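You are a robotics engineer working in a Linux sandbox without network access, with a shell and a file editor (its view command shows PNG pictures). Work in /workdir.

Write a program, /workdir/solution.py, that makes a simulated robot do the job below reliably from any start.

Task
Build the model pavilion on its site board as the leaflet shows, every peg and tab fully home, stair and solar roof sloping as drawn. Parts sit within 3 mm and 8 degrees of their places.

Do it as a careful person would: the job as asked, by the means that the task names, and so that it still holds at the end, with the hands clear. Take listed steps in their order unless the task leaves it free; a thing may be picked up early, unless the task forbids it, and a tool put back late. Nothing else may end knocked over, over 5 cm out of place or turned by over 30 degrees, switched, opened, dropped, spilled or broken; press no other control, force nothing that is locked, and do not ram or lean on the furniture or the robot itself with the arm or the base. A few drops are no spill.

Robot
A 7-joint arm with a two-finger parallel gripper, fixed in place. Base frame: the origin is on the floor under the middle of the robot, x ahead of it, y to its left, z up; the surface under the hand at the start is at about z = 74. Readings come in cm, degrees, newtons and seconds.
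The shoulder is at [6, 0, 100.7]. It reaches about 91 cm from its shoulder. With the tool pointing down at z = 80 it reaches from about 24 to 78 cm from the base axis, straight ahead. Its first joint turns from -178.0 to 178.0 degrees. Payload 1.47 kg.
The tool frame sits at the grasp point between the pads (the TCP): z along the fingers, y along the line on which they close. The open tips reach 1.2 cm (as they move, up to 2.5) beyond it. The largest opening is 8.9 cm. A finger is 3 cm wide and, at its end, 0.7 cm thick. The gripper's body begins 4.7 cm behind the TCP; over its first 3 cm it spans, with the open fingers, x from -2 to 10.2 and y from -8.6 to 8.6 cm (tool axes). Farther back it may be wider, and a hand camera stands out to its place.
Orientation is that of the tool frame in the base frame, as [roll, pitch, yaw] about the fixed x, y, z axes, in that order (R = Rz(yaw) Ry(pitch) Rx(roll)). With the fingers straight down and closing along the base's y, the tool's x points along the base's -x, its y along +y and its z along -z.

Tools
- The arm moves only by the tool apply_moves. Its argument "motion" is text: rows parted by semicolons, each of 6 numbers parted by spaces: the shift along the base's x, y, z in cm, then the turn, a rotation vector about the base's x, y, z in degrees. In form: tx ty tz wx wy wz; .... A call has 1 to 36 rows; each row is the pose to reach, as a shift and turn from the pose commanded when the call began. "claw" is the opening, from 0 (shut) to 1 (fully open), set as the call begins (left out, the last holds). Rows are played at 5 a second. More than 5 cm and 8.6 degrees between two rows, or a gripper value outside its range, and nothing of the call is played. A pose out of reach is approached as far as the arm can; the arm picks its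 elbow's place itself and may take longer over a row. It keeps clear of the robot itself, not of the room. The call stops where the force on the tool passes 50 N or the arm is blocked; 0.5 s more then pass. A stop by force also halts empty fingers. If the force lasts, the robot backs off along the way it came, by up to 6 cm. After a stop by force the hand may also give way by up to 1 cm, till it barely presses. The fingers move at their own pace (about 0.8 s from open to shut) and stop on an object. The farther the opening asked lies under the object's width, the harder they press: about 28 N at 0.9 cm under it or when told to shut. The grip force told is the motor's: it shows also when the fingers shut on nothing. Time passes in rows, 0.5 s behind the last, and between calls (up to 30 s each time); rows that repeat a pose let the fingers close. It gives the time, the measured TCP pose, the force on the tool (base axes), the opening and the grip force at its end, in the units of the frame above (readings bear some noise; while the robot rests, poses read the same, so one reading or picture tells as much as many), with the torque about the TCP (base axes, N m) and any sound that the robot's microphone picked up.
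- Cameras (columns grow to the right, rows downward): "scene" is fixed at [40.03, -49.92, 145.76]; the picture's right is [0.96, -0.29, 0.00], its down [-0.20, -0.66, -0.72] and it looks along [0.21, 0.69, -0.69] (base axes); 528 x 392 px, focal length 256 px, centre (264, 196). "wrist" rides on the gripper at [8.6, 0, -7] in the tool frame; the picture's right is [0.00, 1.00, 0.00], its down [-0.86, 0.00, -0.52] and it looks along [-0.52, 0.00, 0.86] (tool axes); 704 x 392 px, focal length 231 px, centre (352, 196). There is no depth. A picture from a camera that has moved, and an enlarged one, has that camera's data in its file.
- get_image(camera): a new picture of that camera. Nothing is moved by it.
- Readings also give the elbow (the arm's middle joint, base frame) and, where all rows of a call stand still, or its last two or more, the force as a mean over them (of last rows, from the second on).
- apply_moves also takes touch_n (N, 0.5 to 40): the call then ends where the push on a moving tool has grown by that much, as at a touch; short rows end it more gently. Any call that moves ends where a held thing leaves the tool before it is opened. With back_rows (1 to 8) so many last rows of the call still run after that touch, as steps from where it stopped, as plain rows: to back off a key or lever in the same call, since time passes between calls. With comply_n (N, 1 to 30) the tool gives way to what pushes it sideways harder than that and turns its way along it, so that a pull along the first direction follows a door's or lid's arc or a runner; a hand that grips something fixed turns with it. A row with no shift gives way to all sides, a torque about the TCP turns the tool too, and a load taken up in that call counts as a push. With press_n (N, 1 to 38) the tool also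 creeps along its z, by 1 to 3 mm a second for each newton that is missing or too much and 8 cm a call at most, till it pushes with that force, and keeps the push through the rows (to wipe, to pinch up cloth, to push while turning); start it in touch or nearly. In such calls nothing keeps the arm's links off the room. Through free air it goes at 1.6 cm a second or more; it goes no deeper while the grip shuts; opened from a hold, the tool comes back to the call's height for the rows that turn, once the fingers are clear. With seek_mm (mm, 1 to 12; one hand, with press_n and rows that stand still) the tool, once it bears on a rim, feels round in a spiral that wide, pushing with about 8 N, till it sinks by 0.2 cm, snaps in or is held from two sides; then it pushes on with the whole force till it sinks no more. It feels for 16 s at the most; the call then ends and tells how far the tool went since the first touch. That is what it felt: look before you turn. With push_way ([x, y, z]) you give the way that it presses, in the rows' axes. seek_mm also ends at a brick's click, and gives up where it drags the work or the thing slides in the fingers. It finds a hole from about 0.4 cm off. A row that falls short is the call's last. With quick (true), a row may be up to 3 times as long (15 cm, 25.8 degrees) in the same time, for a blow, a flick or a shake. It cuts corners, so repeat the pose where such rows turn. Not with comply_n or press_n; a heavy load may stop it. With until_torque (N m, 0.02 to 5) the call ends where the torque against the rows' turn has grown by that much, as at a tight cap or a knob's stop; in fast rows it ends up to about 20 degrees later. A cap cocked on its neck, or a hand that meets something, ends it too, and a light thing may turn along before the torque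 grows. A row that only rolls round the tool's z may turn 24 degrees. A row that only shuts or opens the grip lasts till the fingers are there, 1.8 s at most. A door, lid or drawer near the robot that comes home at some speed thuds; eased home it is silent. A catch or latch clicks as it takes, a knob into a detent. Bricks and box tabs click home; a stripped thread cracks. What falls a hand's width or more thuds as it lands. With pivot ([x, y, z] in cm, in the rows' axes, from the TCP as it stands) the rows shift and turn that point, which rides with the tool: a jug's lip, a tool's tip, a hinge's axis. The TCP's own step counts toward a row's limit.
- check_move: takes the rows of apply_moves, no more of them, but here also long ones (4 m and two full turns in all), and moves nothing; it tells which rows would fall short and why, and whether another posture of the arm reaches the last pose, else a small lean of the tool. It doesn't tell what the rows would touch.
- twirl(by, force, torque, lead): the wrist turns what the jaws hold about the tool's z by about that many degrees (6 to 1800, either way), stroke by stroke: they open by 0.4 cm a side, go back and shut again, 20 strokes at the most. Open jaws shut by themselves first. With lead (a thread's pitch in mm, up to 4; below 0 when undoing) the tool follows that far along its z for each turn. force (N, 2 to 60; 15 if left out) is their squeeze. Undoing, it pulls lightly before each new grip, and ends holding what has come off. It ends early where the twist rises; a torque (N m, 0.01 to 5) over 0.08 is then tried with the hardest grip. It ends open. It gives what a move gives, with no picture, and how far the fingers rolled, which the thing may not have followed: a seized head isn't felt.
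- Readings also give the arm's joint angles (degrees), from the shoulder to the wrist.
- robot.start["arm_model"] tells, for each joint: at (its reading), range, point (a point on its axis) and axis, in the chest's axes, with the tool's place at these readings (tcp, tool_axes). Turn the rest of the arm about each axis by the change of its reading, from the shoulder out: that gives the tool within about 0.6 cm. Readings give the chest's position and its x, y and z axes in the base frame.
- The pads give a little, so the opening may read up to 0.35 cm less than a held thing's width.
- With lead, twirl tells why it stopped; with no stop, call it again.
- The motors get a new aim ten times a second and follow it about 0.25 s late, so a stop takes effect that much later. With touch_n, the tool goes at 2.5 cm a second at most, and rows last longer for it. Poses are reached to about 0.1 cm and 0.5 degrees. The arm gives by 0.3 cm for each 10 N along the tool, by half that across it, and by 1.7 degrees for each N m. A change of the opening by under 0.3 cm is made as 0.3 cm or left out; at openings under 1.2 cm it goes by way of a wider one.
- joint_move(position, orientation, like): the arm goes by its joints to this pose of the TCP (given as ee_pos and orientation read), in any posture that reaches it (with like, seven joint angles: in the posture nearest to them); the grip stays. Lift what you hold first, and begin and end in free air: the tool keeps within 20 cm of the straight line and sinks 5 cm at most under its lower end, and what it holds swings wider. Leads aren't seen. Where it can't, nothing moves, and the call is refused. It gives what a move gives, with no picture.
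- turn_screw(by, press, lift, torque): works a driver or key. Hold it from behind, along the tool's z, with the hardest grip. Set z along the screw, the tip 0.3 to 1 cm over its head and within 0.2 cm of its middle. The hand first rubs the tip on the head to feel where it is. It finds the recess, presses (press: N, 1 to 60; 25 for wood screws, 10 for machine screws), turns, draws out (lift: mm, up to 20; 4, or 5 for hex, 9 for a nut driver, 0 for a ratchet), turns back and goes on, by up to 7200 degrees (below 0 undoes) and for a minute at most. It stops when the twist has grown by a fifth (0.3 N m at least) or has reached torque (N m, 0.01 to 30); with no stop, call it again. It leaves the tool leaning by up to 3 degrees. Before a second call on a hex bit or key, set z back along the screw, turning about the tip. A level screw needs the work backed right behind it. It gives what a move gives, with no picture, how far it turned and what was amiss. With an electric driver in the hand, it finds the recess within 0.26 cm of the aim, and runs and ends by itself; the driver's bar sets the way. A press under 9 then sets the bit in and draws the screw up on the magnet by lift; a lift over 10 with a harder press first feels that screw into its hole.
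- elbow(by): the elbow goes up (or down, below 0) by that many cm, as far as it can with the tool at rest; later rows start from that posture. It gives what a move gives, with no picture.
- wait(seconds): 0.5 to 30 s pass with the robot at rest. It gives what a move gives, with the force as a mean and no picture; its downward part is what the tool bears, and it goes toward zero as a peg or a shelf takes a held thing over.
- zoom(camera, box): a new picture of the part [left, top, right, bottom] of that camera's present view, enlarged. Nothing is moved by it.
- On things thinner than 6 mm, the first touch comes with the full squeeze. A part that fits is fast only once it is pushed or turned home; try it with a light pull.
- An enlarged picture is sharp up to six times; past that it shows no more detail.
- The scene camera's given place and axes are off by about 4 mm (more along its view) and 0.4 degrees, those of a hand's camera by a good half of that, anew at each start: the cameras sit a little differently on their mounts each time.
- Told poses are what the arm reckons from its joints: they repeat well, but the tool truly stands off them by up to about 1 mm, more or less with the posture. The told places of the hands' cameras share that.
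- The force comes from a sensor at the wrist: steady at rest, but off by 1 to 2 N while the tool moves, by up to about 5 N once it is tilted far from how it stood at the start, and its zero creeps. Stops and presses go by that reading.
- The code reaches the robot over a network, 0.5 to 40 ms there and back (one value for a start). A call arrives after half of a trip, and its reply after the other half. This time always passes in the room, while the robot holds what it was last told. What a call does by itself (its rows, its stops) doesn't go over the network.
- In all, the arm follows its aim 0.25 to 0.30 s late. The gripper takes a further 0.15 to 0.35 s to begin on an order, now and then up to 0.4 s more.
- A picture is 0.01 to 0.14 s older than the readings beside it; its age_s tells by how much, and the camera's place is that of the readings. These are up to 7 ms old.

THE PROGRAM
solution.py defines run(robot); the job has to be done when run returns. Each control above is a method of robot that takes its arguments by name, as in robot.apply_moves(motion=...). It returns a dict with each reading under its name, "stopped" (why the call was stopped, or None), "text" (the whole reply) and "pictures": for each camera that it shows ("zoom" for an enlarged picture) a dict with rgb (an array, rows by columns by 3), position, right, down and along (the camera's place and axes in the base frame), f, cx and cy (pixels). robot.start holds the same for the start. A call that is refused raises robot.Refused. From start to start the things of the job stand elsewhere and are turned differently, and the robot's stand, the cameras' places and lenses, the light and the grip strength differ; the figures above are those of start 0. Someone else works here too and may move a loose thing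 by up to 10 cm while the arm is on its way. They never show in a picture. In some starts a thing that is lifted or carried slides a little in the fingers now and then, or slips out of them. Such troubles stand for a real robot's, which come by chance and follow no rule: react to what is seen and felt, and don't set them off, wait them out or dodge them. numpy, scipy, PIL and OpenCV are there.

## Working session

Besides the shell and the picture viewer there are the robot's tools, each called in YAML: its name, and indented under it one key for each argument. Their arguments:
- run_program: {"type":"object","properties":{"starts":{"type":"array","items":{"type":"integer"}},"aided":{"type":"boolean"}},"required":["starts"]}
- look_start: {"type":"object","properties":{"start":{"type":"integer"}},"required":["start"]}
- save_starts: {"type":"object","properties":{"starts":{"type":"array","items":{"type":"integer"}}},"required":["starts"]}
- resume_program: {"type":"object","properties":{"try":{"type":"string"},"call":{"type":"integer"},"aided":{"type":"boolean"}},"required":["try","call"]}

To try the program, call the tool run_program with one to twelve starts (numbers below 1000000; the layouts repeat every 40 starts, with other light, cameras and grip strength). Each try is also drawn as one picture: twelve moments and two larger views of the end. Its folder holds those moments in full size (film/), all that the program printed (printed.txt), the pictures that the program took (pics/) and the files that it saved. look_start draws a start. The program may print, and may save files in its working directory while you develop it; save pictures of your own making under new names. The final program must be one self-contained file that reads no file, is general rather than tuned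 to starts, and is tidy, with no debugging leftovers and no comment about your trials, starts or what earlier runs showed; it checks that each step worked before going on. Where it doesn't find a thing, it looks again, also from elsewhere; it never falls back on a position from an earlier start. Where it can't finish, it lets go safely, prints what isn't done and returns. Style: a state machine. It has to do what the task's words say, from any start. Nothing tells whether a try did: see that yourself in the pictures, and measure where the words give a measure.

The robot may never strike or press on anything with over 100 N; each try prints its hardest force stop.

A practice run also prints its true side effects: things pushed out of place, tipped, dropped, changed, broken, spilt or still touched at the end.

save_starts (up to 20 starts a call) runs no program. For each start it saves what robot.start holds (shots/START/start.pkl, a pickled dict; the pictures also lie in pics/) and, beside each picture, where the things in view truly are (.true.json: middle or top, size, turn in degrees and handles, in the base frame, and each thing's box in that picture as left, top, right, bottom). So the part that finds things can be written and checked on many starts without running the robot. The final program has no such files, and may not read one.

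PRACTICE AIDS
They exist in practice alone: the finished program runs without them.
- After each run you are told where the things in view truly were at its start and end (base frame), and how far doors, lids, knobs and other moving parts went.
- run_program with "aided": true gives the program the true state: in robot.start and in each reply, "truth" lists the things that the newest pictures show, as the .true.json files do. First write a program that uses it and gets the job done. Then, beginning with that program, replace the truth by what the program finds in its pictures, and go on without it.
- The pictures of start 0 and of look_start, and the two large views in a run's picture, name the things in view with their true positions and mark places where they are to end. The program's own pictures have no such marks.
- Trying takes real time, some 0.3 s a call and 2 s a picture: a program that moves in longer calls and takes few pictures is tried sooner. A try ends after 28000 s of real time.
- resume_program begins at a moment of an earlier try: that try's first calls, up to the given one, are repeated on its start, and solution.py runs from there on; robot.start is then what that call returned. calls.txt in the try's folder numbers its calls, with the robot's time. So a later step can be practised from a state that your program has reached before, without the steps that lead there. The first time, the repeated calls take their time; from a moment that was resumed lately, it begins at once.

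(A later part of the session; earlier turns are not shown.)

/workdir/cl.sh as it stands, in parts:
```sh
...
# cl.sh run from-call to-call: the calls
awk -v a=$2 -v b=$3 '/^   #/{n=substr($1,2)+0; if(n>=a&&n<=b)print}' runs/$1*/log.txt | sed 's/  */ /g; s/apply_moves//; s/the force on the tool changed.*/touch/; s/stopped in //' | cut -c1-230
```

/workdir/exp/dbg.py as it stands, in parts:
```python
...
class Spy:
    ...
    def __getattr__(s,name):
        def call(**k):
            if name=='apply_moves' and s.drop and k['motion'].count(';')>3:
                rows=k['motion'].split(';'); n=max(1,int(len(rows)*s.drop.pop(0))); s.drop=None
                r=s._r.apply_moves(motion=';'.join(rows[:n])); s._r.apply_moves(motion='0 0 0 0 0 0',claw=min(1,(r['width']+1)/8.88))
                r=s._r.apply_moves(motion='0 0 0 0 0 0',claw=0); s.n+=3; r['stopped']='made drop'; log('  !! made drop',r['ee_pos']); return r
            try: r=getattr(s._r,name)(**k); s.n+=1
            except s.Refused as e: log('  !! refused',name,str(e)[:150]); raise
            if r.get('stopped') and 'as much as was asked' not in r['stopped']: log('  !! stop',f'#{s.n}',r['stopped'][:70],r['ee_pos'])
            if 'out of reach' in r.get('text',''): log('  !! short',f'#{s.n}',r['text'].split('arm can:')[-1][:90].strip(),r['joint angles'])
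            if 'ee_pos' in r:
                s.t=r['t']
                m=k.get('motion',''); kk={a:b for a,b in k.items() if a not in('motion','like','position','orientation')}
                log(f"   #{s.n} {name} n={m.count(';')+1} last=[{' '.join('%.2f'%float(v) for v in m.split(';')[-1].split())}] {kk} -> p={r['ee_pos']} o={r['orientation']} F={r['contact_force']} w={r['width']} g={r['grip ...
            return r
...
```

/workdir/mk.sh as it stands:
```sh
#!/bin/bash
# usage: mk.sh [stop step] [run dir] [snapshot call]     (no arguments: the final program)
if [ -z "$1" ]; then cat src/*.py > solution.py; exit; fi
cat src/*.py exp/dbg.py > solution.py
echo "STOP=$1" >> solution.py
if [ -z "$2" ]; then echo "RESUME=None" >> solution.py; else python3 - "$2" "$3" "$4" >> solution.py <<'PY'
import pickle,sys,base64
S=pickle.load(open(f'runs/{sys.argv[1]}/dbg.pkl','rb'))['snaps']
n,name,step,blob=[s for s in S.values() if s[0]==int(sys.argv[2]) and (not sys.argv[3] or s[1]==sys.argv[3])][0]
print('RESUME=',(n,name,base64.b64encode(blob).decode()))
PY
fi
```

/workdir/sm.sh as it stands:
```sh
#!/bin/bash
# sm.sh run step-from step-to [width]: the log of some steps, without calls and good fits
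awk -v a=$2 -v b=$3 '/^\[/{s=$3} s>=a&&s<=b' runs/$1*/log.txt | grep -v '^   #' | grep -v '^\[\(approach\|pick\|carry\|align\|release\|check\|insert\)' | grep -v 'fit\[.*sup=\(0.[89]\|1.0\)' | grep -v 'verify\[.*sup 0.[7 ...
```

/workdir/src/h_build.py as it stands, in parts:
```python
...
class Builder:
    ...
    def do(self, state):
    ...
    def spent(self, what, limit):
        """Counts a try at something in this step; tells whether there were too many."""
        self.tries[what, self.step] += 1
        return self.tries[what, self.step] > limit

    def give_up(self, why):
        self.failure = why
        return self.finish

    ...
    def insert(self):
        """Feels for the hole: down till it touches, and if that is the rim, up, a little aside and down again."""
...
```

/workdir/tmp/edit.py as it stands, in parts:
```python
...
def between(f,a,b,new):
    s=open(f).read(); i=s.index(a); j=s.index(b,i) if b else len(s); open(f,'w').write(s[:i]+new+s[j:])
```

```bash
cd /workdir; cat src/f_plan.py; cat tmp/edit.py
```

```text
# ---------------------------------------------------------------- keeping clear
CORNERS = np.array(list(itertools.product((0, 1), repeat=3)))


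class Room:
    """The things to keep clear of."""

    def __init__(self, ground, things):
        self.ground = ground
        self.points = np.vstack([apply(t.T, t.kind.shape.cloud) for t in things])
        solids = [(t.T, s) for t in things for s in t.kind.shape.solids if len(s.planes) < 30 and s.hull.volume > 8]
        self.planes = np.reshape([np.resize(s.planes, (30, 4)) @ inv(T) for T, s in solids], (-1, 30, 4))
        self.bounds = np.reshape([(apply(T, s.points).min(0), apply(T, s.points).max(0)) for T, s in solids], (-1, 2, 3))

    def nearness(self, points, limit):
        """The least distance of the points from the table and from the large solids, up to the limit."""
        near = (self.bounds[:, 0] < points.max(0) + limit).all(1) & (self.bounds[:, 1] > points.min(0) - limit).all(1)
        planes = self.planes[near]
        distances = (planes[..., :3] @ points.T + planes[..., 3:]).max(1)
        return min(distances.min(initial=limit), points[:, 2].min() - self.ground)

    def gap(self, T, blocks, limit=2.0):
        """The least distance of boxes in the frame T from all things, up to the limit."""
        gap = self.nearness(apply(T, blocks[:, CORNERS, np.arange(3)].reshape(-1, 3)), limit)
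        if gap < 0:
            return gap
        local = apply(inv(T), self.points)
        local = local[((local > blocks[:, 0].min(0) - limit) & (local < blocks[:, 1].max(0) + limit)).all(1)]
        outside = np.maximum(np.maximum(blocks[:, None, 0] - local, local - blocks[:, None, 1]), 0)
        return min(gap, np.sqrt((outside ** 2).sum(2).min(initial=limit ** 2)))

    def sweep(self, corners, by):
        """The least distance of all things from a body with these corners as it moves by that much, up to a cm."""
        corners = np.vstack([corners, corners + by])
        planes = ConvexHull(corners).equations
        near = self.points[((self.points > corners.min(0) - 1) & (self.points < corners.max(0) + 1)).all(1)]
        return (near @ planes[:, :3].T + planes[:, 3]).max(1).min(initial=self.nearness(corners, 1.0))

    def ways_out(self, corners):
        """The level shifts after which a body with these corners can rise past all things, the best first."""
        def shaft(shift):
            return self.sweep(corners + shift + 0.6 * Z, 20 * Z)

        shifts = [0 * X]
        if shaft(0 * X) < 0.6:
            snug = min(self.sweep(corners, 0), 0.3) - 0.1
            tries = (length * turn(Z, a)[0] for length in (1.2, 2.5, 4.5) for a in range(0, 360, 30))
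            shifts += [s for s in tries if self.sweep(corners, s) > snug]
        return sorted((s for s in shifts if shaft(s) > 0.05), key=lambda s: 0.08 * np.linalg.norm(s) - shaft(s))

    def screens(self, eye, point):
        """Whether a large solid stands between the eye and the point."""
        return self.nearness(np.linspace(eye, point, 32), 0.1) < 0

    def arm_gap(self, chain, q):
        """The same for the wrist and the forearm, taken as a string of balls."""
        T, joints, _ = chain.forward(q)
        balls = np.vstack([apply(T, [(0, 0, -20), (0, 0, -27)]), np.linspace(joints[5], joints[3], 6)])
        return self.nearness(balls, 12.0) - 7.0


def route(room, chain, start, goal, hand, load=None, lowest=6.5):
    """Poses from start to goal: up, round the robot over all that is in the way, and down. None if there is no way.

    load: the pose in the tool's frame and the boxes of what the hand carries.
    """
    q0, q1 = chain.solve(start, limited=False), chain.solve(goal)
    if q0 is None or q1 is None:
        return None
    a, b = (np.array([np.linalg.norm((T[:3, 3] - chain.shoulder)[:2]), chain.bearing(T[:3, 3]), T[2, 3]]) for T in (start, goal))
    length = np.hypot(b[0] - a[0], np.radians(b[1] - a[1]) * max(a[0], b[0]))
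    shares = np.linspace(0, 1, int(max(length / 2, np.abs(q1 - q0)[4:].max() / 6, 1)) + 2)
    postures = [q0 + s * (q1 - q0) for s in shares]
    turns = [start[:3, :3]] + [chain.forward(q)[0][:3, :3] for q in postures[1:-1]] + [goal[:3, :3]]
    bodies = [(np.eye(4), hand, 1.3)] + ([] if load is None else [(*load, 1.8)])

    def clear(T, far):
        low = min(apply(T @ H, blocks[:, CORNERS, np.arange(3)].reshape(-1, 3))[:, 2].min() for H, blocks, _ in bodies)
        return (low > room.ground + lowest or not far) and all(room.gap(T @ H, blocks) > gap for H, blocks, gap in bodies)

    for pull in (0, 6, 14, 24):
        path = []
        for s, R in zip(shares, turns):
            r, bearing, z = a + s * (b - a)
            r = max(r - pull * min(1, 3 * s, 3 * (1 - s)), min(r, 30))
            T = pose(np.r_[chain.shoulder[:2] + r * turn(Z, bearing)[:2, 0], z], R)
            while T[2, 3] < room.ground + 45 and not clear(T, min(s, 1 - s) * length > 4):
                T = shifted(T, Z)
            path.append(T)
        heights = maximum_filter1d([T[2, 3] for T in path], 3)
        heights = np.minimum(np.maximum.accumulate(heights), np.maximum.accumulate(heights[::-1])[::-1])
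        path = [shifted(T, Z * (z - T[2, 3])) for T, z in zip(path, heights)]
        solved = [chain.solve(T, q, limited=False) for T, q in zip(path[::2], postures[::2])]
        if heights.max() < max(a[2], b[2], room.ground + 28) + 1 and all(
                q is not None and room.arm_gap(chain, q) > 0.5 for q in solved):
            return path
    return None


# ---------------------------------------------------------------- grasps
HOVER = 6.5     # how far over a grasp the hand stops to look
LIFT = 1.1      # how far a part is raised before it moves sideways
STEEPEST = 77   # the tool's largest lean
AWKWARD = 13    # the cost of a transfer from which on other ways are weighed against it
BLIND = 4       # the cost of a hold in which the camera can't see the part


@dataclass(eq=False)
class Grasp:
    G: np.ndarray       # the tool's pose in the part's frame
    width: float
    cost: float


@dataclass(eq=False)
class Hold:
    """A grasp on a part at some pose."""
    grasp: Grasp
    T: np.ndarray       # which of the part's like poses it is for
    play: float         # how much wider the fingers may open
    aside: np.ndarray   # the shift to where the part can go straight up or down
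    blind: bool         # whether something stands between the camera and the part
    cost: float

    @property
    def tool(self):
        return self.T @ self.grasp.G


def withdrawn(tool, by):
    """The tool's pose drawn up by that much, along the pads where these slant."""
    return shifted(tool, by * unit(Z - tool[2, 1] * tool[:3, 1]))


def alike(tool, other):
    """Whether the fingers stand nearly the same in two poses of the tool."""
    d = inv(tool) @ other
    return min(abs(d[1, 1]), d[2, 2]) > 0.98 and np.linalg.norm(d[:3, 3]) < 0.8


def lean_cost(rise):
    """The cost of a tool whose direction has that upward part."""
    lean = np.degrees(np.arccos(np.clip(-rise, -1, 1)))
    return np.where(lean > STEEPEST, np.inf, (lean / 30) ** 2 + np.maximum(lean - 60, 0) / 4)


def like_poses(kind, T):
    """The poses that are the same as T; a round part that lies is rolled so that its y is level."""
    if not kind.turns and abs(T[2, 2]) < 0.99:
        y = unit([-T[1, 2], T[0, 2], 0])
        T = pose(T[:3, 3], np.c_[np.cross(y, T[:3, 2]), y, T[:3, 2]])
    return T @ kind.symmetries


@lru_cache(None)
def grasps_of(kind):
    """Ways to take the kind between the pads, rated by the patch that they touch."""
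    found = []
    for axis, corners, bias in kind.grips:
        low, high = corners.min(0), corners.max(0)
        width, centre = (high - low)[axis], (low + high) / 2
        grid = [[centre[i]] if i == axis else np.linspace(low[i], high[i], int((high - low)[i] / 0.1) + 1) for i in range(3)]
        face = np.array(list(itertools.product(*grid)))
        for side, angle in itertools.product((1, -1), range(0, 360, 15)):
            y = side * np.eye(3)[axis]
            z = turn(y, angle) @ (X if axis == 2 else -Z)
            R = np.c_[np.cross(y, z), y, z]
            local = (face - centre) @ R
            for aside, depth in itertools.product((0, -0.5, 0.5, -1, 1, -1.5, 1.5, -2.5, 2.5), (0.35, 0.5, 0.75, 1.0, 1.4, 1.9, 2.5)):
                under = local[np.abs(local[:, 0] - aside) < 1.45]
                if len(under) < 4:
                    continue
                tip = under[:, 2].min() + depth
                patch = under[under[:, 2] < tip + 0.01]
                if len(patch) < 4 or depth > np.ptp(patch[:, 2]) + 0.6:
                    continue
                lever = np.linalg.norm((centre + R @ patch.mean(0))[:2])
                size = np.sqrt(patch.var(0).sum())
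                cost = (bias + 0.3 / min(size, 1.0) + 0.4 / min(np.ptp(patch[:, 2]) + 0.1, 1.9) + 0.3 * lever
                        + 0.35 * abs(aside - patch[:, 0].mean()))
                found.append(Grasp(pose(centre + R @ (aside, 0, tip - tip_of(width)), R), width, cost))
    itself = Room(-np.inf, [Thing(kind, np.eye(4))])
    return [g for g in found if itself.gap(g.G, hand_blocks(g.width + 0.4, g.width + 1.3), 0.2) > 0.09]


class Planner:
    """Chooses grasps that suit both where a part is and where it is to go.

    lens: the camera's place on the tool; barred: the tool's poses in which a try to take a part has failed.
    """

    def __init__(self, chain, lens, room, barred):
        self.chain, self.lens, self.room, self.barred = chain, lens, room, barred
        self.postures, self.exits = {}, {}
        self.rated = {}     # for grasps at poses: the least cost that they may have, and the hold if it is known

    def posture_cost(self, tool):
        """How awkward the pose is for the arm, at the work and over it."""
        key = (tool[:3].round(1) * [1, 1, 1, 0.1]).round(1).tobytes()
        if key not in self.postures:
            outward = unit((tool[:3, 3] - self.chain.shoulder) * [1, 1, 0])
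            q, cost = None, 0.0
            for by in (-1.5 * outward, 1.5 * outward + 11 * Z):
                q = self.chain.solve(shifted(tool, by), q)
                if q is None or self.room.arm_gap(self.chain, q) < 1:
                    cost = np.inf
                    break
                cost += (0.25 * (q[6] / 120) ** 2 + max(abs(q[6]) - 150, 0) / 8 + max(45 - q[3], q[3] - 165, 0) / 20
                         + max(25 - q[5], 0) / 10 + max(abs(q[4]) - 60, 0) / 40)
            self.postures[key] = cost
        return self.postures[key]

    def ways_out(self, kind, T):
        if T.tobytes() not in self.exits:
            self.exits[T.tobytes()] = self.room.ways_out(apply(T, kind.shape.points) + LIFT * Z)
        return self.exits[T.tobytes()]

    def aside(self, kind, T, tool, width):
        """The first of the part's ways out that suits the hand too, or None."""
        return next((s for s in self.ways_out(kind, T)
                     if all(self.room.gap(shifted(tool, s + up * Z), hand_blocks(width), 0.2) > 0.1 for up in (LIFT, 4, 8))), None)

    def hold(self, kind, T, grasp, budget=np.inf):
        """The best way to have the hand in that grasp on the part at T, or None."""
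        least, best = self.rated.get((grasp, T.tobytes()), (0, None))
        if best or budget <= least:
            return best if budget > least else None
        likes = like_poses(kind, T)
        tools = likes @ grasp.G
        costs = lean_cost(tools[:, 2, 2]) + (tools[:, 2, 1] / 0.3) ** 2
        for like, tool, cost in sorted(zip(likes, tools, costs), key=lambda way: way[2]):
            if cost >= budget or self.room.gap(tool, hand_blocks(grasp.width)[:2], 0.2) < 0.1:
                continue
            cost += 4 * sum(alike(tool, T) for T in self.barred)
            foot = Thing(kind, like).middle
            foot[2] = apply(like, kind.shape.points)[:, 2].min() + 1.5
            blind = self.room.screens(apply(tool, self.lens) + 1.5 * Z, foot)
            cost += self.posture_cost(tool) + BLIND * blind
            for play in (1.3, 0.9, 0.6) if cost < budget else ():
                blocks = hand_blocks(grasp.width - 0.1, min(grasp.width + play, WIDEST))
                tips, gap = self.room.gap(tool, blocks[:2]), self.room.gap(tool, blocks[2:], 1.2)
                for up in (0.7, 2, 3.5, 5, 7) if min(tips, gap) > 0.1 else ():
                    gap = min(gap, self.room.gap(withdrawn(tool, up), blocks, 1.2))
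                total = cost + 1.3 - play + 1.5 * max(0.4 - tips, 0) + 2.5 * max(0.7 - gap, 0)
                aside = self.aside(kind, T, tool, grasp.width) if tips > 0.1 and gap > 0.15 and total < budget else None
                if aside is not None:
                    best, budget = Hold(grasp, like, play, aside, blind, total), total
                if gap > 0.7:
                    break
        self.rated[grasp, T.tobytes()] = budget, best
        return best

    def transfer(self, kind, source, target, budget=np.inf):
        """The best pair of holds with one grasp on the part at both poses, or None."""
        grasps = grasps_of(kind)
        ways = np.array([g.G[:3, 2] for g in grasps])
        least = np.array([g.cost for g in grasps])
        for T in (source, target):
            least += lean_cost((like_poses(kind, T)[:, 2, :3] @ ways.T).min(0))
        best = None
        for i in np.argsort(least) if self.ways_out(kind, source) else ():
            if least[i] >= budget:
                break
            take = self.hold(kind, source, grasps[i], budget - grasps[i].cost)
            put = take and self.hold(kind, target, grasps[i], budget - grasps[i].cost - take.cost)
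            if put:
                best, budget = (take, put), grasps[i].cost + take.cost + put.cost - 0.05
        return best

    def rests(self, kind, spot):
        """The poses in which the part may be left at the spot, each after how risky it is."""
        for R, tipping in kind.rests:
            period = 360 if abs(R[2, 2]) < 0.999 else 360 / kind.turns if kind.turns else 1
            for yaw in np.arange(0, period, 45) + self.chain.bearing(spot):
                yield 10 / tipping, kind.resting(turn(Z, yaw) @ R, *spot, self.room.ground)

    def cheapest(self, kind, source, goals):
        """The cost and the holds of the best transfer to one of the goals, which come with costs of their own."""
        best, goals = None, sorted(goals, key=lambda g: g[0])
        for allowance in (5, 10, np.inf) if goals else ():
            budget = goals[0][0] + allowance
            for cost, goal in goals:
                holds = self.transfer(kind, source, goal, budget - cost)
                if holds:
                    best, budget = holds, cost + holds[0].grasp.cost + holds[0].cost + holds[1].cost
            if best:
                return budget, best
        return np.inf, None

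    def detour(self, kind, source, seat, spot):
        """The first transfer of a way to the seat on which the part may be set down at the spot and taken anew."""
        goals, rests, slants = [(0.0, seat)], list(self.rests(kind, spot)), []
        if not self.transfer(kind, source, source):
            return None
        for _ in range(3):
            onward = [(risk + self.cheapest(kind, T, goals)[0], T) for risk, T in rests]
            rests = [rest for rest, (cost, _) in zip(rests, onward) if cost == np.inf]
            goals = [goal for goal in onward if goal[0] < np.inf]
            holds = self.cheapest(kind, source, goals + [(-2.0, seat)])[1]
            if holds:
                return holds
            goals = list({T[2, :3].round(2).tobytes(): (cost, T) for cost, T in sorted(goals, key=lambda g: -g[0])}.values())
            slants += [(cost, kind.tipped(T[:3, :3], source[:3, :3])) for cost, T in goals]
        goals = [(cost + 3 * up, kind.resting(turn(Z, yaw) @ R, *spot, self.room.ground + up))
                 for cost, R in slants for yaw in range(0, 360, 45) for up in (0, 1, 2, 4)]
        return self.cheapest(kind, source, goals)[1]    # let go on a slant, it falls into its rest

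    def haul(self, part, table):
        """Two poses between which the shut finger tips, pressed on the part's top, draw it into easier reach; or None."""
        corners = apply(part.T, part.kind.shape.points)
        low, high = corners[:, 2].min(), corners[:, 2].max()
        sides = ConvexHull(corners[:, :2]).equations
        near = self.room.points[np.abs(self.room.points[:, 2] - low - 4) < 3.6]
        plumb = np.linspace(np.r_[part.middle[:2], high], np.r_[part.middle[:2], low], 40)
        top = plumb[np.argmax(part.kind.shape.depth(apply(inv(part.T), plumb)) > 0)]

        def space(shift):
            return ((near - shift)[:, :2] @ sides[:, :2].T + sides[:, 2]).max(1).min(initial=3)

        def ease(shift):
            return space(shift) - 0.4 * max(np.linalg.norm((top + shift - self.chain.shoulder)[:2]) - 66, 0)

        def frees(shift):
            return self.transfer(part.kind, shifted(part.T, shift), shifted(part.T, shift), AWKWARD)

        shifts = [length * turn(Z, a)[0] for a in range(0, 360, 15) for length in (2, 4, 6, 9, 13)]
        shifts = [s for s in shifts if table.inside(top + s) > 4
                  and all(space(by) > min(space(0), 0.3) - 0.1 for by in np.linspace(0, s, 8))]
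        shifts.sort(key=lambda s: 0.1 * np.linalg.norm(s) - ease(s))
        for shift in itertools.chain(filter(frees, shifts), (s for s in shifts if ease(s) > ease(0) + 0.5)):
            for lean in (0, 25, 45):
                turns = [turn(Z, twist) @ turn(Y, -lean) @ DOWN for twist in range(0, 360, 30)]
                tools = [pose(top + 1.5 * np.sin(np.radians(lean)) * Z - tip_of(0) * R[:, 2], R) for R in turns]
                way = [*np.linspace(0, shift, 5), 2 * Z, 5 * Z, shift + 3 * Z]
                rated = [(self.posture_cost(T) + self.posture_cost(shifted(T, shift)), T) for T in tools
                         if all(self.room.gap(shifted(T, by), hand_blocks(0)) > 0.3 for by in way)]
                cost, tool = min(rated, key=lambda r: r[0], default=(np.inf, None))
                if cost < np.inf:
                    return tool, shifted(tool, shift)
        return None
def sub(f,a,b,n=1):
    s=open(f).read(); assert s.count(a)>=1,(f,a); open(f,'w').write(s.replace(a,b,n))
def between(f,a,b,new):
    s=open(f).read(); i=s.index(a); j=s.index(b,i) if b else len(s); open(f,'w').write(s[:i]+new+s[j:])
```

```bash
cd /workdir; cp -r src old/src_031; python3 - <<'E'
import sys; sys.path.insert(0,'tmp')
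from edit import *
between('src/h_build.py',"    def do(self, state):","    def spent(",'''    def do(self, state):
        try:
            return state()
        except Slipped:
            return self.let_down if self.arm.opening > 0.3 else self.recover
        except (self.hand.robot.Refused, ValueError, RuntimeError, cv2.error) as error:    # or a fit has broken down
            print(f'{state.__name__} failed: {error}')
            return self.after_error(state)

    def after_error(self, state):
        """The state to go on with; a held part is put down first."""
        hopeless = self.spent('error', 3) or self.scene.board is None
        if state == self.finish:
            return None
        if self.hand.H is None:
            return self.give_up('a step kept failing') if hopeless else self.choose
        return self.recover if state == self.let_down else self.let_down if hopeless else self.set_aside

''')
E
./mk.sh 20; python3 -c "import ast;ast.parse(open('solution.py').read())"; tail -3 solution.py; ls runs | tail -12; ./sm.sh 031_start4 9 11 | head -70
```

```text
        cv2.imwrite(f'sheet{i//35}.jpg',np.vstack([np.hstack(S[j:j+7]) for j in range(0,len(S),7)]))
STOP=20
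RESUME=None
029_start17
029_start18
029_start19
029_start5
030_start12
030_start17
030_start19
030_start6
031_start17
031_start4
031_start6
031_start9
 == seated yellow end wall [-0.03 -0.1 1.68] [0.18 -0.12 0.14] in tool [-0.06 -0.09 -1.68] calls 16 -> align
 == seated yellow end wall [0.03 0.05 0.01] [-0.12 -0.2 0.2] in tool [0.01 0.05 -0.01] calls 2 -> release
[choose] step 9 call 334 t=454 real=559
 grasp window screen G [0. 0. 4.89] z [0. 0. -1.] w 0.6 costs 0.51 0.17 0.90 play 1.3 0.9 lean 0>0 seat
 == seated window screen [0. 0.1 1.64] [0.1 -0.07 0.1] in tool [0.07 0.07 -1.64] calls 16 -> align
 == seated window screen [0.01 0.09 0.03] [-0.09 0.06 -0.32] in tool [0.06 0.07 -0.03] calls 2 -> release
[choose] step 10 call 373 t=515 real=704
 grasp window screen G [0. 0. 4.89] z [0. 0. -1.] w 0.6 costs 0.51 0.16 0.91 play 1.3 0.9 lean 0>0 seat
 == seated window screen [0.01 -0.01 1.61] [0.54 -0.03 -0.17] in tool [0.01 0. -1.61] calls 16 -> align
 fit[seat_in] #406 upper floor: d=[0.03 -0.02 -0.03] r=[0.07 -0.03 -0.04] sup=0.79 n=524 at [35.41 31.37 80.21] tilt 0.1
 == seated window screen [-0.08 -0.13 1.91] [0.1 0.44 0.23] in tool [0.03 -0.16 -1.91] calls 3 -> align
 == seated window screen [0.05 0.04 0.] [0.14 -0.13 0.17] in tool [-0. 0.07 -0.] calls 2 -> release
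[choose] step 11 call 423 t=584 real=875
 grasp roof G [-2. 0. 3.16] z [0. 0. -1.] w 4.6 costs 2.31 0.18 0.27 play 1.3 1.3 lean 0>0 seat
```

```bash
cd /workdir; ./sm.sh 031_start9 7 7 | head -40; df -h /workdir | tail -1; du -sh runs
```

```text
 !! gone[approach] #283 upper floor [55.22 26.24 76.42]
 fit[confirm] #283 upper floor: d=[-0.41 -0.13 -0.] r=[1.75 1.48 -0.19] sup=0.21 n=1046 at [54.82 26.11 73.93] tilt 2.3
[search] step 7 call 283 t=362 real=482
 find upper floor: 1.59 [52.35 33.01 76.54] yaw 110 tilt 0 sup 0.90 2.3s
[choose] step 7 call 304 t=376 real=506
 grasp upper floor G [0. 0. 4.9] z [0. 0. -1.] w 2.6 costs 0.51 0.01 0.00 play 1.3 1.3 lean 0>0 seat
 == seated upper floor [0.06 -0.04 0.03] [-0.11 0.26 0.19] in tool [0.06 0.04 -0.03] calls 2 -> release
[choose] step 7 call 323 t=413 real=539
 grasp yellow end wall G [0. 0. 4.06] z [0. 0. -1.] w 5.6 costs 0.60 0.45 0.17 play 1.3 1.3 lean 0>0 seat
/dev/vda        252G  8.5G   73G  11% /
7.0G	runs
```

```bash
cd /workdir; awk '/^\[/{s=$3} s>=9&&s<=9' runs/031_start4/log.txt | sed 's/  */ /g; s/apply_moves//; s/the force on the tool changed.*/touch/; s/stopped in //' | cut -c1-210 | head -60
```

```text
[approach] step 9 call 296 t=401 real=484
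 #297  n=6 last=[13.63 -7.76 -3.80 -0.12 0.26 -1.68] {'claw': 0.7770270270270269} -> p=[53.42, 18.79, 86.04] o=[179.7, 0.0, -48.8] F=[0.4, 0.0, -0.6] w=6.91 g=0.1 el=127.41 q=[-4, 17, 27, 116, -10, 49, 78] 
 #298  n=2 last=[0.01 0.02 -0.47 -0.00 -0.03 -0.02] {} -> p=[53.4, 18.87, 85.59] o=[179.8, -0.1, -48.8] F=[0.0, 0.1, -0.8] w=6.91 g=0.0 el=127.3 q=[-4, 17, 27, 116, -10, 49, 78] 
 fit[confirm] #300 yellow end wall: d=[-0. 0. -0.01] r=[ 0.01 0. -0. ] sup=0.97 n=550 at [53.33 18.98 74.99] tilt 0.2
[pick] step 9 call 300 t=405 real=487
 #301  n=2 last=[-0.14 0.06 -1.52 0.34 -0.17 -0.16] {} -> p=[53.2, 18.91, 84.04] o=[-179.8, -0.4, -49.4] F=[0.2, 0.0, -0.7] w=6.91 g=0.1 el=127.01 q=[-3, 18, 26, 118, -12, 46, 80] 
 #302  n=10 last=[0.03 0.02 -5.00 0.06 0.06 0.08] {'touch_n': 4} -> p=[53.3, 18.97, 79.08] o=[-179.5, 0.0, -49.3] F=[-0.1, 0.2, -0.6] w=6.91 g=0.0 el=125.51 q=[-1, 24, 24, 119, -15, 39, 82] 
 #303  n=1 last=[0.00 0.00 -0.00 -0.04 0.05 0.06] {} -> p=[53.29, 18.94, 79.07] o=[-179.5, 0.0, -49.3] F=[0.0, 0.2, -0.5] w=6.91 g=0.1 el=125.51 q=[-1, 24, 24, 119, -15, 39, 82] 
 #304  n=1 last=[0.00 0.00 0.00 0.00 0.00 0.00] {'claw': 0.0} -> p=[53.29, 18.94, 79.08] o=[-179.5, 0.0, -49.3] F=[-0.1, 0.2, -0.4] w=5.62 g=27.9 el=125.51 q=[-1, 24, 24, 119, -15, 39, 82] 
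 #305  n=4 last=[0.00 0.00 1.10 0.00 0.00 0.00] {} -> p=[53.29, 18.95, 80.16] o=[-179.5, 0.0, -49.3] F=[0.4, 0.3, -0.7] w=5.62 g=27.7 el=125.9 q=[-2, 23, 24, 119, -14, 40, 81] 
[carry] step 9 call 305 t=413 real=492
 #306  n=28 last=[-19.84 16.12 9.58 -0.61 -0.39 163.65] {} -> p=[33.42, 35.05, 89.73] o=[179.7, 0.0, 114.5] F=[0.2, -0.3, -0.6] w=5.62 g=27.8 el=129.99 q=[-1, 0, 53, 129, 0, 51, -62] 
 #307  n=3 last=[-2.49 0.97 -1.51 -0.10 0.01 18.19] {} -> p=[30.95, 36.02, 88.2] o=[179.8, 0.1, 132.6] F=[0.4, 0.2, -0.8] w=5.62 g=27.6 el=130.0 q=[0, 1, 55, 131, -1, 48, -77] 
 #308  n=5 last=[0.00 0.01 -1.99 -0.01 0.01 0.02] {'touch_n': 5} -> p=[30.98, 36.03, 86.24] o=[179.8, 0.0, 132.5] F=[0.3, 0.1, -0.7] w=5.62 g=27.4 el=129.69 q=[1, 4, 54, 133, -5, 45, -73] 
[align] step 9 call 308 t=422 real=501
 fit[measure_load] #310 yellow end wall: d=[ 0.12 0.02 -0.03] r=[-0.42 0.32 -0.28] sup=0.98 n=540 at [30.92 36.11 86.58] tilt 179.3
 fit[seat_in] #310 upper floor: d=[0.04 0.01 0.01] r=[ 0.07 -0.05 0.3 ] sup=0.89 n=492 at [35.41 31.4 80.24] tilt 0.0
[insert] step 9 call 310 t=422 real=503
 #311  n=2 last=[0.13 -0.04 -0.54 -0.58 0.24 0.01] {} -> p=[31.1, 36.05, 85.71] o=[-179.9, 0.4, 133.0] F=[0.2, 0.3, -1.0] w=5.62 g=27.6 el=129.51 q=[2, 6, 54, 132, -8, 44, -72] 
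 #312  n=18 last=[0.00 -0.01 -1.70 -0.03 0.06 -0.07] {'touch_n': 9} -> p=[31.12, 36.07, 85.37] o=[-179.8, 0.2, 132.6] F=[0.1, -0.3, -0.1] w=5.62 g=27.9 el=129.41 q=[2, 7, 54, 132, -8, 44, -71] STOP row 9: touch
 #313  n=2 last=[0.00 0.00 0.35 0.00 0.00 0.00] {} -> p=[31.15, 36.07, 85.7] o=[-179.9, 0.2, 132.6] F=[-0.1, 0.0, -1.0] w=5.62 g=27.4 el=129.49 q=[2, 6, 54, 132, -7, 44, -72] 
 #314  n=1 last=[0.08 -0.18 0.00 -0.26 0.08 0.06] {} -> p=[31.16, 35.87, 85.67] o=[-179.6, 0.6, 132.6] F=[0.2, 0.1, -0.7] w=5.62 g=27.8 el=129.49 q=[2, 6, 54, 132, -8, 45, -72] 
 #315  n=18 last=[0.01 0.00 -1.72 0.04 0.04 0.01] {'touch_n': 9} -> p=[31.19, 35.96, 85.41] o=[-179.5, 0.6, 132.6] F=[0.1, 0.2, -0.3] w=5.62 g=27.8 el=129.4 q=[2, 7, 54, 132, -8, 45, -71] STOP row 9: touch
 #316  n=2 last=[0.00 0.00 0.35 0.00 0.00 0.00] {} -> p=[31.2, 35.84, 85.74] o=[-179.6, 0.6, 132.6] F=[0.0, 0.1, -0.9] w=5.62 g=27.7 el=129.5 q=[2, 6, 54, 132, -8, 45, -72] 
 #317  n=1 last=[-0.19 0.17 0.00 0.23 0.13 0.06] {} -> p=[30.98, 36.07, 85.76] o=[-179.5, -0.1, 133.1] F=[-0.1, -0.2, -1.1] w=5.62 g=27.0 el=129.5 q=[2, 6, 54, 132, -6, 45, -73] 
 #318  n=18 last=[0.01 0.01 -1.77 -0.05 -0.07 -0.09] {'touch_n': 9} -> p=[31.02, 36.12, 85.41] o=[-179.5, -0.1, 133.1] F=[0.3, -0.3, -0.1] w=5.62 g=27.7 el=129.4 q=[2, 7, 54, 132, -8, 45, -72] STOP row 9: touch
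 #319  n=2 last=[0.00 0.00 0.35 0.00 0.00 0.00] {} -> p=[31.02, 35.98, 85.76] o=[-179.5, -0.1, 133.0] F=[0.2, 0.0, -0.9] w=5.62 g=27.7 el=129.49 q=[2, 6, 54, 132, -6, 45, -73] 
 #320  n=1 last=[-0.02 -0.20 0.00 -0.27 -0.36 -0.42] {} -> p=[30.95, 35.86, 85.74] o=[-179.6, 0.6, 132.6] F=[0.3, 0.2, -1.1] w=5.62 g=27.6 el=129.62 q=[2, 6, 54, 132, -7, 45, -72] 
 #321  n=18 last=[0.01 0.01 -1.77 0.04 0.04 0.01] {'touch_n': 9} -> p=[31.01, 35.94, 85.42] o=[-179.6, 0.6, 132.6] F=[-0.1, 0.0, -0.3] w=5.62 g=27.9 el=129.5 q=[2, 6, 54, 132, -8, 45, -71] STOP row 9: touch
 #322  n=2 last=[0.00 0.00 0.35 0.00 0.00 0.00] {} -> p=[31.02, 35.81, 85.73] o=[-179.6, 0.6, 132.6] F=[0.1, 0.1, -0.8] w=5.62 g=27.5 el=129.61 q=[2, 6, 54, 132, -7, 45, -72] 
 #323  n=1 last=[0.21 0.19 0.01 0.18 0.19 0.06] {} -> p=[31.2, 36.06, 85.75] o=[-179.6, 0.6, 132.5] F=[0.1, 0.0, -0.9] w=5.62 g=27.2 el=129.51 q=[2, 6, 54, 132, -8, 45, -71] 
 #324  n=18 last=[0.00 0.01 -1.78 0.04 0.04 0.03] {'touch_n': 9} -> p=[31.21, 36.08, 85.41] o=[-179.7, 0.3, 132.5] F=[0.0, -0.1, -0.1] w=5.62 g=27.8 el=129.4 q=[2, 7, 53, 132, -8, 44, -71] STOP row 9: touch
 #325  n=2 last=[0.00 0.00 0.36 0.00 0.00 0.00] {} -> p=[31.19, 36.04, 85.73] o=[-179.8, 0.3, 132.5] F=[-0.2, 0.0, -1.0] w=5.62 g=27.4 el=129.49 q=[2, 6, 54, 132, -7, 45, -72] 
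 #326  n=4 last=[-0.10 -0.07 0.77 -0.12 0.08 0.16] {} -> p=[31.07, 35.92, 86.56] o=[-179.7, 0.3, 132.5] F=[0.2, -0.1, -0.7] w=5.62 g=27.9 el=129.71 q=[1, 4, 54, 132, -5, 46, -74] 
 == seated yellow end wall [-0.03 -0.1 1.68] [ 0.18 -0.12 0.14] in tool [-0.06 -0.09 -1.68] calls 16 -> align
[align] step 9 call 326 t=445 real=542
 fit[measure_load] #328 yellow end wall: d=[-0. -0. -0.02] r=[-0.07 -0.16 -0.06] sup=0.99 n=538 at [31. 36.01 86.92] tilt 179.7
 fit[seat_in] #328 upper floor: d=[0.05 0.02 0.01] r=[-0.03 -0.1 0.13] sup=0.93 n=507 at [35.4 31.39 80.24] tilt 0.1
[insert] step 9 call 328 t=445 real=544
 #329  n=3 last=[0.02 0.03 -0.87 -0.03 0.14 -0.19] {} -> p=[31.08, 36.01, 85.64] o=[-179.1, 0.4, 132.5] F=[0.0, -0.2, -0.9] w=5.62 g=28.0 el=129.4 q=[2, 7, 54, 132, -8, 46, -72] 
 #330  n=17 last=[0.01 0.00 -1.70 0.07 -0.04 -0.01] {'touch_n': 9} -> p=[31.12, 36.04, 84.87] o=[-179.5, 0.4, 132.5] F=[0.0, -0.2, -0.4] w=5.62 g=27.5 el=129.32 q=[3, 8, 53, 132, -9, 44, -70] STOP row 14: touch
 == seated yellow end wall [0.03 0.05 0.01] [-0.12 -0.2 0.2 ] in tool [ 0.01 0.05 -0.01] calls 2 -> release
[release] step 9 call 330 t=450 real=554
 #331  n=1 last=[0.00 0.00 0.00 0.00 0.00 0.00] {'claw': 0.7770270270270269} -> p=[31.12, 36.03, 84.87] o=[-179.5, 0.4, 132.5] F=[0.1, -0.3, -1.0] w=6.91 g=0.1 el=129.32 q=[3, 8, 53, 132, -9, 44, -70] 
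 #332  n=7 last=[0.03 0.03 5.00 0.00 0.00 0.00] {} -> p=[31.14, 36.03, 89.87] o=[-179.3, 0.1, 132.5] F=[0.0, 0.4, -1.0] w=6.91 g=0.0 el=129.99 q=[1, -1, 54, 129, 1, 52, -78] 
[check] step 9 call 332 t=454 real=558
 fit[check] #334 yellow end wall: d=[ 0.07 0.04 -0.02] r=[-0.06 0.07 0.05] sup=0.93 n=557 at [31.08 36.11 80.8 ] tilt 0.1
[choose] step 9 call 334 t=454 real=559
 grasp window screen G [0. 0. 4.89] z [ 0. 0. -1.] w 0.6 costs 0.51 0.17 0.90 play 1.3 0.9 lean 0>0 seat
```

run_program:
  starts: [42,47,51,55]

```text
start 42: the program ran to its end; ended at 786 s after 521 calls; force stops 0; side effects: none; picture: runs/032_start42/film.png
truly, at the start (base frame, cm): model site board middle [51.0, 31.0, 74.9], turned -52.0 degrees; grey lift core middle [61.0, 15.0, 76.5], turned 18.0 degrees; white column middle [13.9, 43.8, 77.2], turned -45.0 degrees; white column middle [17.4, 40.2, 77.2], turned -45.0 degrees; white column middle [21.0, 36.7, 77.2], turned -45.0 degrees; white column middle [24.5, 33.2, 77.2], turned -45.0 degrees; orange wall middle [18.5, 47.0, 76.9], turned -45.0 degrees; yellow end wall middle [63.3, 8.4, 77.2], turned -43.0 degrees; teal window screen middle [62.0, 1.9, 76.9], turned -43.0 degrees; round tree middle [37.4, 53.6, 76.8], turned -169.0 degrees; orange wall middle [23.6, 41.9, 76.9], turned -45.0 degrees; yellow end wall middle [66.6, 5.4, 77.2], turned -43.0 degrees; teal window screen middle [59.3, -1.0, 76.9], turned -43.0 degrees; round tree middle [38.9, 45.2, 76.8], turned -98.0 degrees; pointed tree middle [44.0, 12.8, 77.5], turned 58.0 degrees; red stair middle [49.0, 5.8, 76.8], turned -111.0 degrees
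truly, at the end (base frame, cm): model site board middle [51.0, 31.0, 74.9], turned -52.0 degrees; yellow end wall middle [46.9, 39.0, 83.0], turned 127.0 degrees; round tree middle [40.3, 33.5, 78.0], turned 154.0 degrees; yellow end wall middle [54.6, 28.9, 83.0], turned -53.0 degrees; round tree middle [47.0, 24.7, 78.0], turned -43.0 degrees; pointed tree middle [53.4, 18.9, 78.7], turned 11.0 degrees; solar roof middle [52.8, 31.2, 86.4], turned -52.0 degrees; gold lantern middle [49.5, 35.5, 90.1], turned 101.0 degrees; white upper floor middle [50.7, 33.9, 82.7], turned -52.0 degrees; grey roof middle [50.7, 33.9, 86.1], turned -53.0 degrees; blue dome middle [49.5, 35.5, 87.8], turned 79.0 degrees; leaflet middle [73.1, 56.9, 87.3], turned -41.0 degrees; model parts holder middle [23.1, 42.3, 74.5], turned -45.0 degrees
built 20 real 953 s 15:lay_

start 47: the program ran to its end; ended at 731 s after 502 calls; force stops 0; side effects: none; picture: runs/032_start47/film.png
truly, at the start (base frame, cm): model site board middle [45.2, -3.7, 74.9], turned 1.0 degrees; grey lift core middle [27.2, -9.6, 76.5], turned -149.0 degrees; white column middle [33.8, 31.1, 77.2], turned -93.0 degrees; white column middle [33.5, 26.1, 77.2], turned -93.0 degrees; white column middle [33.3, 21.1, 77.2], turned -93.0 degrees; white column middle [33.0, 16.1, 77.2], turned -93.0 degrees; orange wall middle [39.2, 29.8, 76.9], turned -93.0 degrees; yellow end wall middle [41.1, -24.8, 77.2], turned -96.0 degrees; teal window screen middle [35.1, -27.7, 76.9], turned -96.0 degrees; round tree middle [35.6, 37.7, 76.8], turned 153.0 degrees; orange wall middle [38.8, 22.6, 76.9], turned -93.0 degrees; yellow end wall middle [40.7, -29.3, 77.2], turned -96.0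 degrees; teal window screen middle [31.1, -27.3, 76.9], turned -96.0 degrees; round tree middle [27.2, 27.8, 76.8], turned -94.0 degrees; pointed tree middle [27.3, 8.9, 77.5], turned -91.0 degrees; red stair middle [46.6, -45.9, 76.8], turned 97.0 degrees
truly, at the end (base frame, cm): model site board middle [45.2, -3.7, 74.9], turned 1.0 degrees; white column middle [36.2, 1.7, 78.0], turned -134.0 degrees; white column middle [49.0, 1.9, 78.0], turned -134.0 degrees; orange wall middle [44.4, 1.8, 77.7], turned 1.0 degrees; yellow end wall middle [36.3, -2.3, 83.0], turned 1.0 degrees; teal window screen middle [42.7, 1.8, 82.7], turned 1.0 degrees; round tree middle [36.8, -10.8, 78.0], turned 18.0 degrees; yellow end wall middle [49.1, -2.2, 83.0], turned 1.0 degrees; round tree middle [47.8, -10.6, 78.0], turned 121.0 degrees; pointed tree middle [56.3, -9.0, 78.7], turned -131.0 degrees; red stair middle [51.6, -0.9, 78.0], turned 1.0 degrees; solar roof middle [46.3, -2.2, 86.4], turned 1.0 degrees; gold lantern middle [40.8, -2.3, 90.1], turned 65.0 degrees; white upper floor middle [42.7, -2.2, 82.7], turned -179.0 degrees; grey roof middle [42.8, -2.3, 86.1], turned 1.0 degrees; blue dome middle [40.8, -2.3, 87.8], turned -125.0 degrees
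built 20 real 847 s

start 51: the program ran to its end; ended at 777 s after 524 calls; force stops 0; side effects: none; picture: runs/032_start51/film.png
truly, at the start (base frame, cm): model site board middle [43.6, -7.9, 74.9], turned -91.0 degrees; grey lift core middle [57.2, -7.6, 76.5], turned -130.0 degrees; white column middle [31.5, 25.7, 77.2], turned -90.0 degrees; white column middle [31.6, 20.7, 77.2], turned -90.0 degrees; white column middle [31.6, 15.7, 77.2], turned -90.0 degrees; white column middle [31.7, 10.7, 77.2], turned -90.0 degrees; orange wall middle [37.0, 24.7, 76.9], turned -90.0 degrees; yellow end wall middle [35.0, -27.6, 77.2], turned -93.0 degrees; teal window screen middle [29.2, -30.9, 76.9], turned -93.0 degrees; round tree middle [42.2, 25.8, 77.2], turned -90.0 degrees; orange wall middle [37.1, 17.5, 76.9], turned -90.0 degrees; yellow end wall middle [34.8, -32.1, 77.2], turned -93.0 degrees; teal window screen middle [25.2, -30.7, 76.9], turned -93.0 degrees; round tree middle [25.1, -4.6, 76.8], turned -21.0 degrees; pointed tree middle [51.1, 18.4, 77.5], turned 126.0 degrees; red stair middle [46.7, -33.0, 76.8], turned -102.0 degrees
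truly, at the end (base frame, cm): model site board middle [43.6, -7.9, 74.9], turned -91.0 degrees; yellow end wall middle [45.4, 1.0, 83.0], turned 89.0 degrees; round tree middle [36.7, 0.7, 78.0], turned 0.0 degrees; yellow end wall middle [45.1, -11.9, 83.0], turned -91.0 degrees; round tree middle [36.5, -10.3, 78.0], turned -155.0 degrees; pointed tree middle [37.9, -18.8, 78.7], turned 49.0 degrees; solar roof middle [45.2, -9.0, 86.4], turned -91.0 degrees; gold lantern middle [45.2, -3.4, 90.1], turned 141.0 degrees; white upper floor middle [45.2, -5.5, 82.7], turned -91.0 degrees; grey roof middle [45.2, -5.5, 86.1], turned -91.0 degrees; blue dome middle [45.2, -3.5, 87.8], turned -135.0 degrees; leaflet middle [73.5, -8.9, 87.3], turned -86.0 degrees; model parts holder middle [37.1, 18.2, 74.5], turned -90.0 degrees; model parts holder middle [31.2, -35.5, 74.5], turned -93.0 degrees
built 20 real 929 s 18:hops5

start 55: the program ran to its end; ended at 820 s after 556 calls; force stops 0; side effects: none; picture: runs/032_start55/film.png
truly, at the start (base frame, cm): model site board middle [44.0, 38.6, 74.9], turned 46.0 degrees; grey lift core middle [37.4, 57.5, 76.5], turned -171.0 degrees; orange wall middle [16.3, 51.6, 76.9], turned -45.0 degrees; yellow end wall middle [57.6, 14.9, 77.2], turned -44.0 degrees; teal window screen middle [56.1, 8.4, 76.9], turned -44.0 degrees; round tree middle [30.0, 50.6, 76.8], turned -63.0 degrees; orange wall middle [21.4, 46.5, 76.9], turned -45.0 degrees; yellow end wall middle [60.8, 11.8, 77.2], turned -44.0 degrees; teal window screen middle [53.4, 5.5, 76.9], turned -44.0 degrees; round tree middle [9.9, 59.9, 76.8], turned 154.0 degrees; pointed tree middle [36.5, 64.6, 77.5], turned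 -141.0 degrees; red stair middle [74.2, -6.6, 76.8], turned 147.0 degrees; solar roof middle [52.9, 20.7, 75.1], turned 140.0 degrees; gold lantern middle [47.6, 23.3, 75.2], turned 120.0 degrees; white upper floor middle [24.0, 70.6, 76.5], turned -28.0 degrees; grey roof middle [65.8, 29.5, 74.9], turned 9.0 degrees
truly, at the end (base frame, cm): model site board middle [44.0, 38.6, 74.9], turned 46.0 degrees; yellow end wall middle [36.8, 33.3, 83.0], turned 46.0 degrees; round tree middle [43.1, 27.6, 78.0], turned -165.0 degrees; yellow end wall middle [45.6, 42.6, 83.0], turned 46.0 degrees; round tree middle [50.7, 35.6, 78.0], turned 22.0 degrees; pointed tree middle [55.6, 42.8, 78.7], turned -77.0 degrees; red stair middle [46.4, 45.2, 78.0], turned 46.0 degrees; solar roof middle [43.6, 40.5, 86.4], turned 46.0 degrees; gold lantern middle [39.9, 36.5, 90.1], turned 138.0 degrees; white upper floor middle [41.2, 37.9, 82.7], turned 46.0 degrees; grey roof middle [41.2, 38.0, 86.1], turned 46.0 degrees; blue dome middle [39.8, 36.5, 87.8], turned 21.0 degrees; model parts holder middle [20.9, 47.0, 74.5], turned -45.0 degrees; leaflet middle [72.8, 53.2, 87.3], turned -47.0 degrees
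built 20 real 943 s 1:hops5 7:hops4 16:set_ 16:lay_
```

View /workdir/runs/032_start55/film.png

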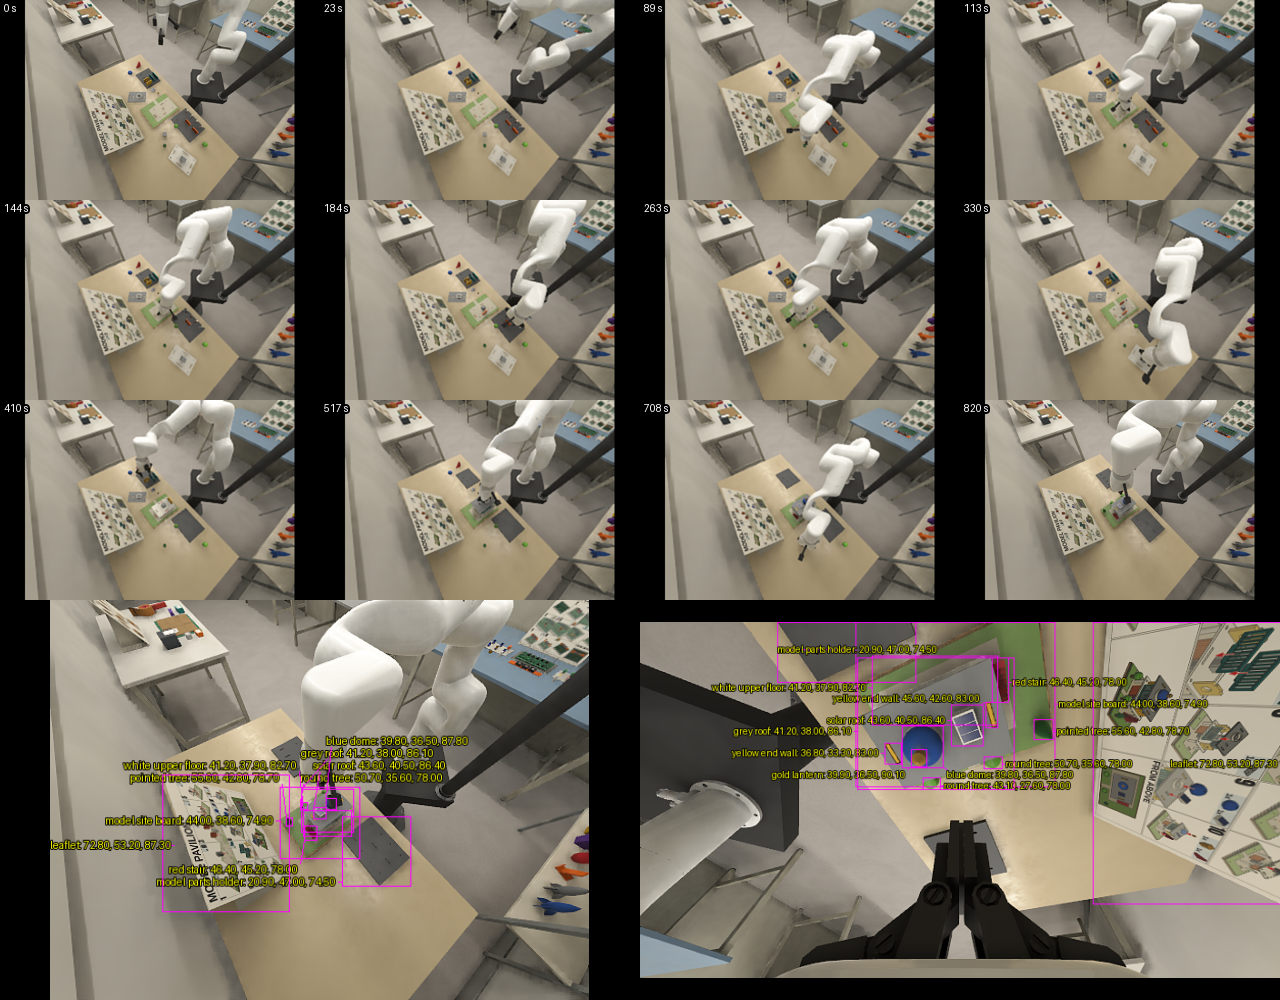

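```bash
cd /workdir; ls runs/032_start55 runs/032_start55/film; ./sm.sh 032_start55 15 17 | head -50
```

```text
runs/032_start55:
calls.txt
dbg.pkl
film
film.png
log.txt
pics
printed.txt
sheet0.jpg
sheet1.jpg
sheet2.jpg
solution.py

runs/032_start55/film:
00_0s.png
01_23s.png
02_89s.png
03_113s.png
04_144s.png
05_184s.png
06_263s.png
07_330s.png
08_410s.png
09_517s.png
10_708s.png
11_820s.png
 == seated lantern [0.05 0.06 -0.11] [0.18 0.17 -0.] in tool [0.08 -0.01 0.11] calls 2 -> release
[choose] step 15 call 434 t=623 real=737
 grasp stair G [1.62 1.75 5.63] z [-0.26 0. -0.97] w 2.1 costs 2.18 0.97 1.23 play 1.3 1.3 lean 15>15 seat
[set_aside] step 16 call 445 t=646 real=757
[lay_down] step 16 call 449 t=652 real=763
[choose] step 16 call 455 t=660 real=768
 grasp stair G [1. 2.1 6.4] z [0. 0. -1.] w 1.4 costs 2.54 0.28 0.27 play 1.3 1.3 lean 0>1 seat
 == seated stair [0.06 0.07 0.07] [0.26 -0.15 -0.17] in tool [0.1 -0. -0.07] calls 2 -> release
[choose] step 16 call 477 t=693 real=810
 grasp pointed tree G [0.42 0. 3.63] z [-0.26 0. -0.97] w 2.4 costs 1.21 0.25 0.65 play 1.3 1.3 lean 15>15 seat
 == seated pointed tree [0.05 -0. -0.03] [-0.17 -0.04 0.] in tool [-0.04 0.03 0.02] calls 2 -> release
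[choose] step 17 call 496 t=725 real=846
 grasp round tree G [0.5 0. 4.78] z [0. 0. -1.] w 3.0 costs 1.38 0.00 0.22 play 1.3 1.3 lean 0>0 seat
```

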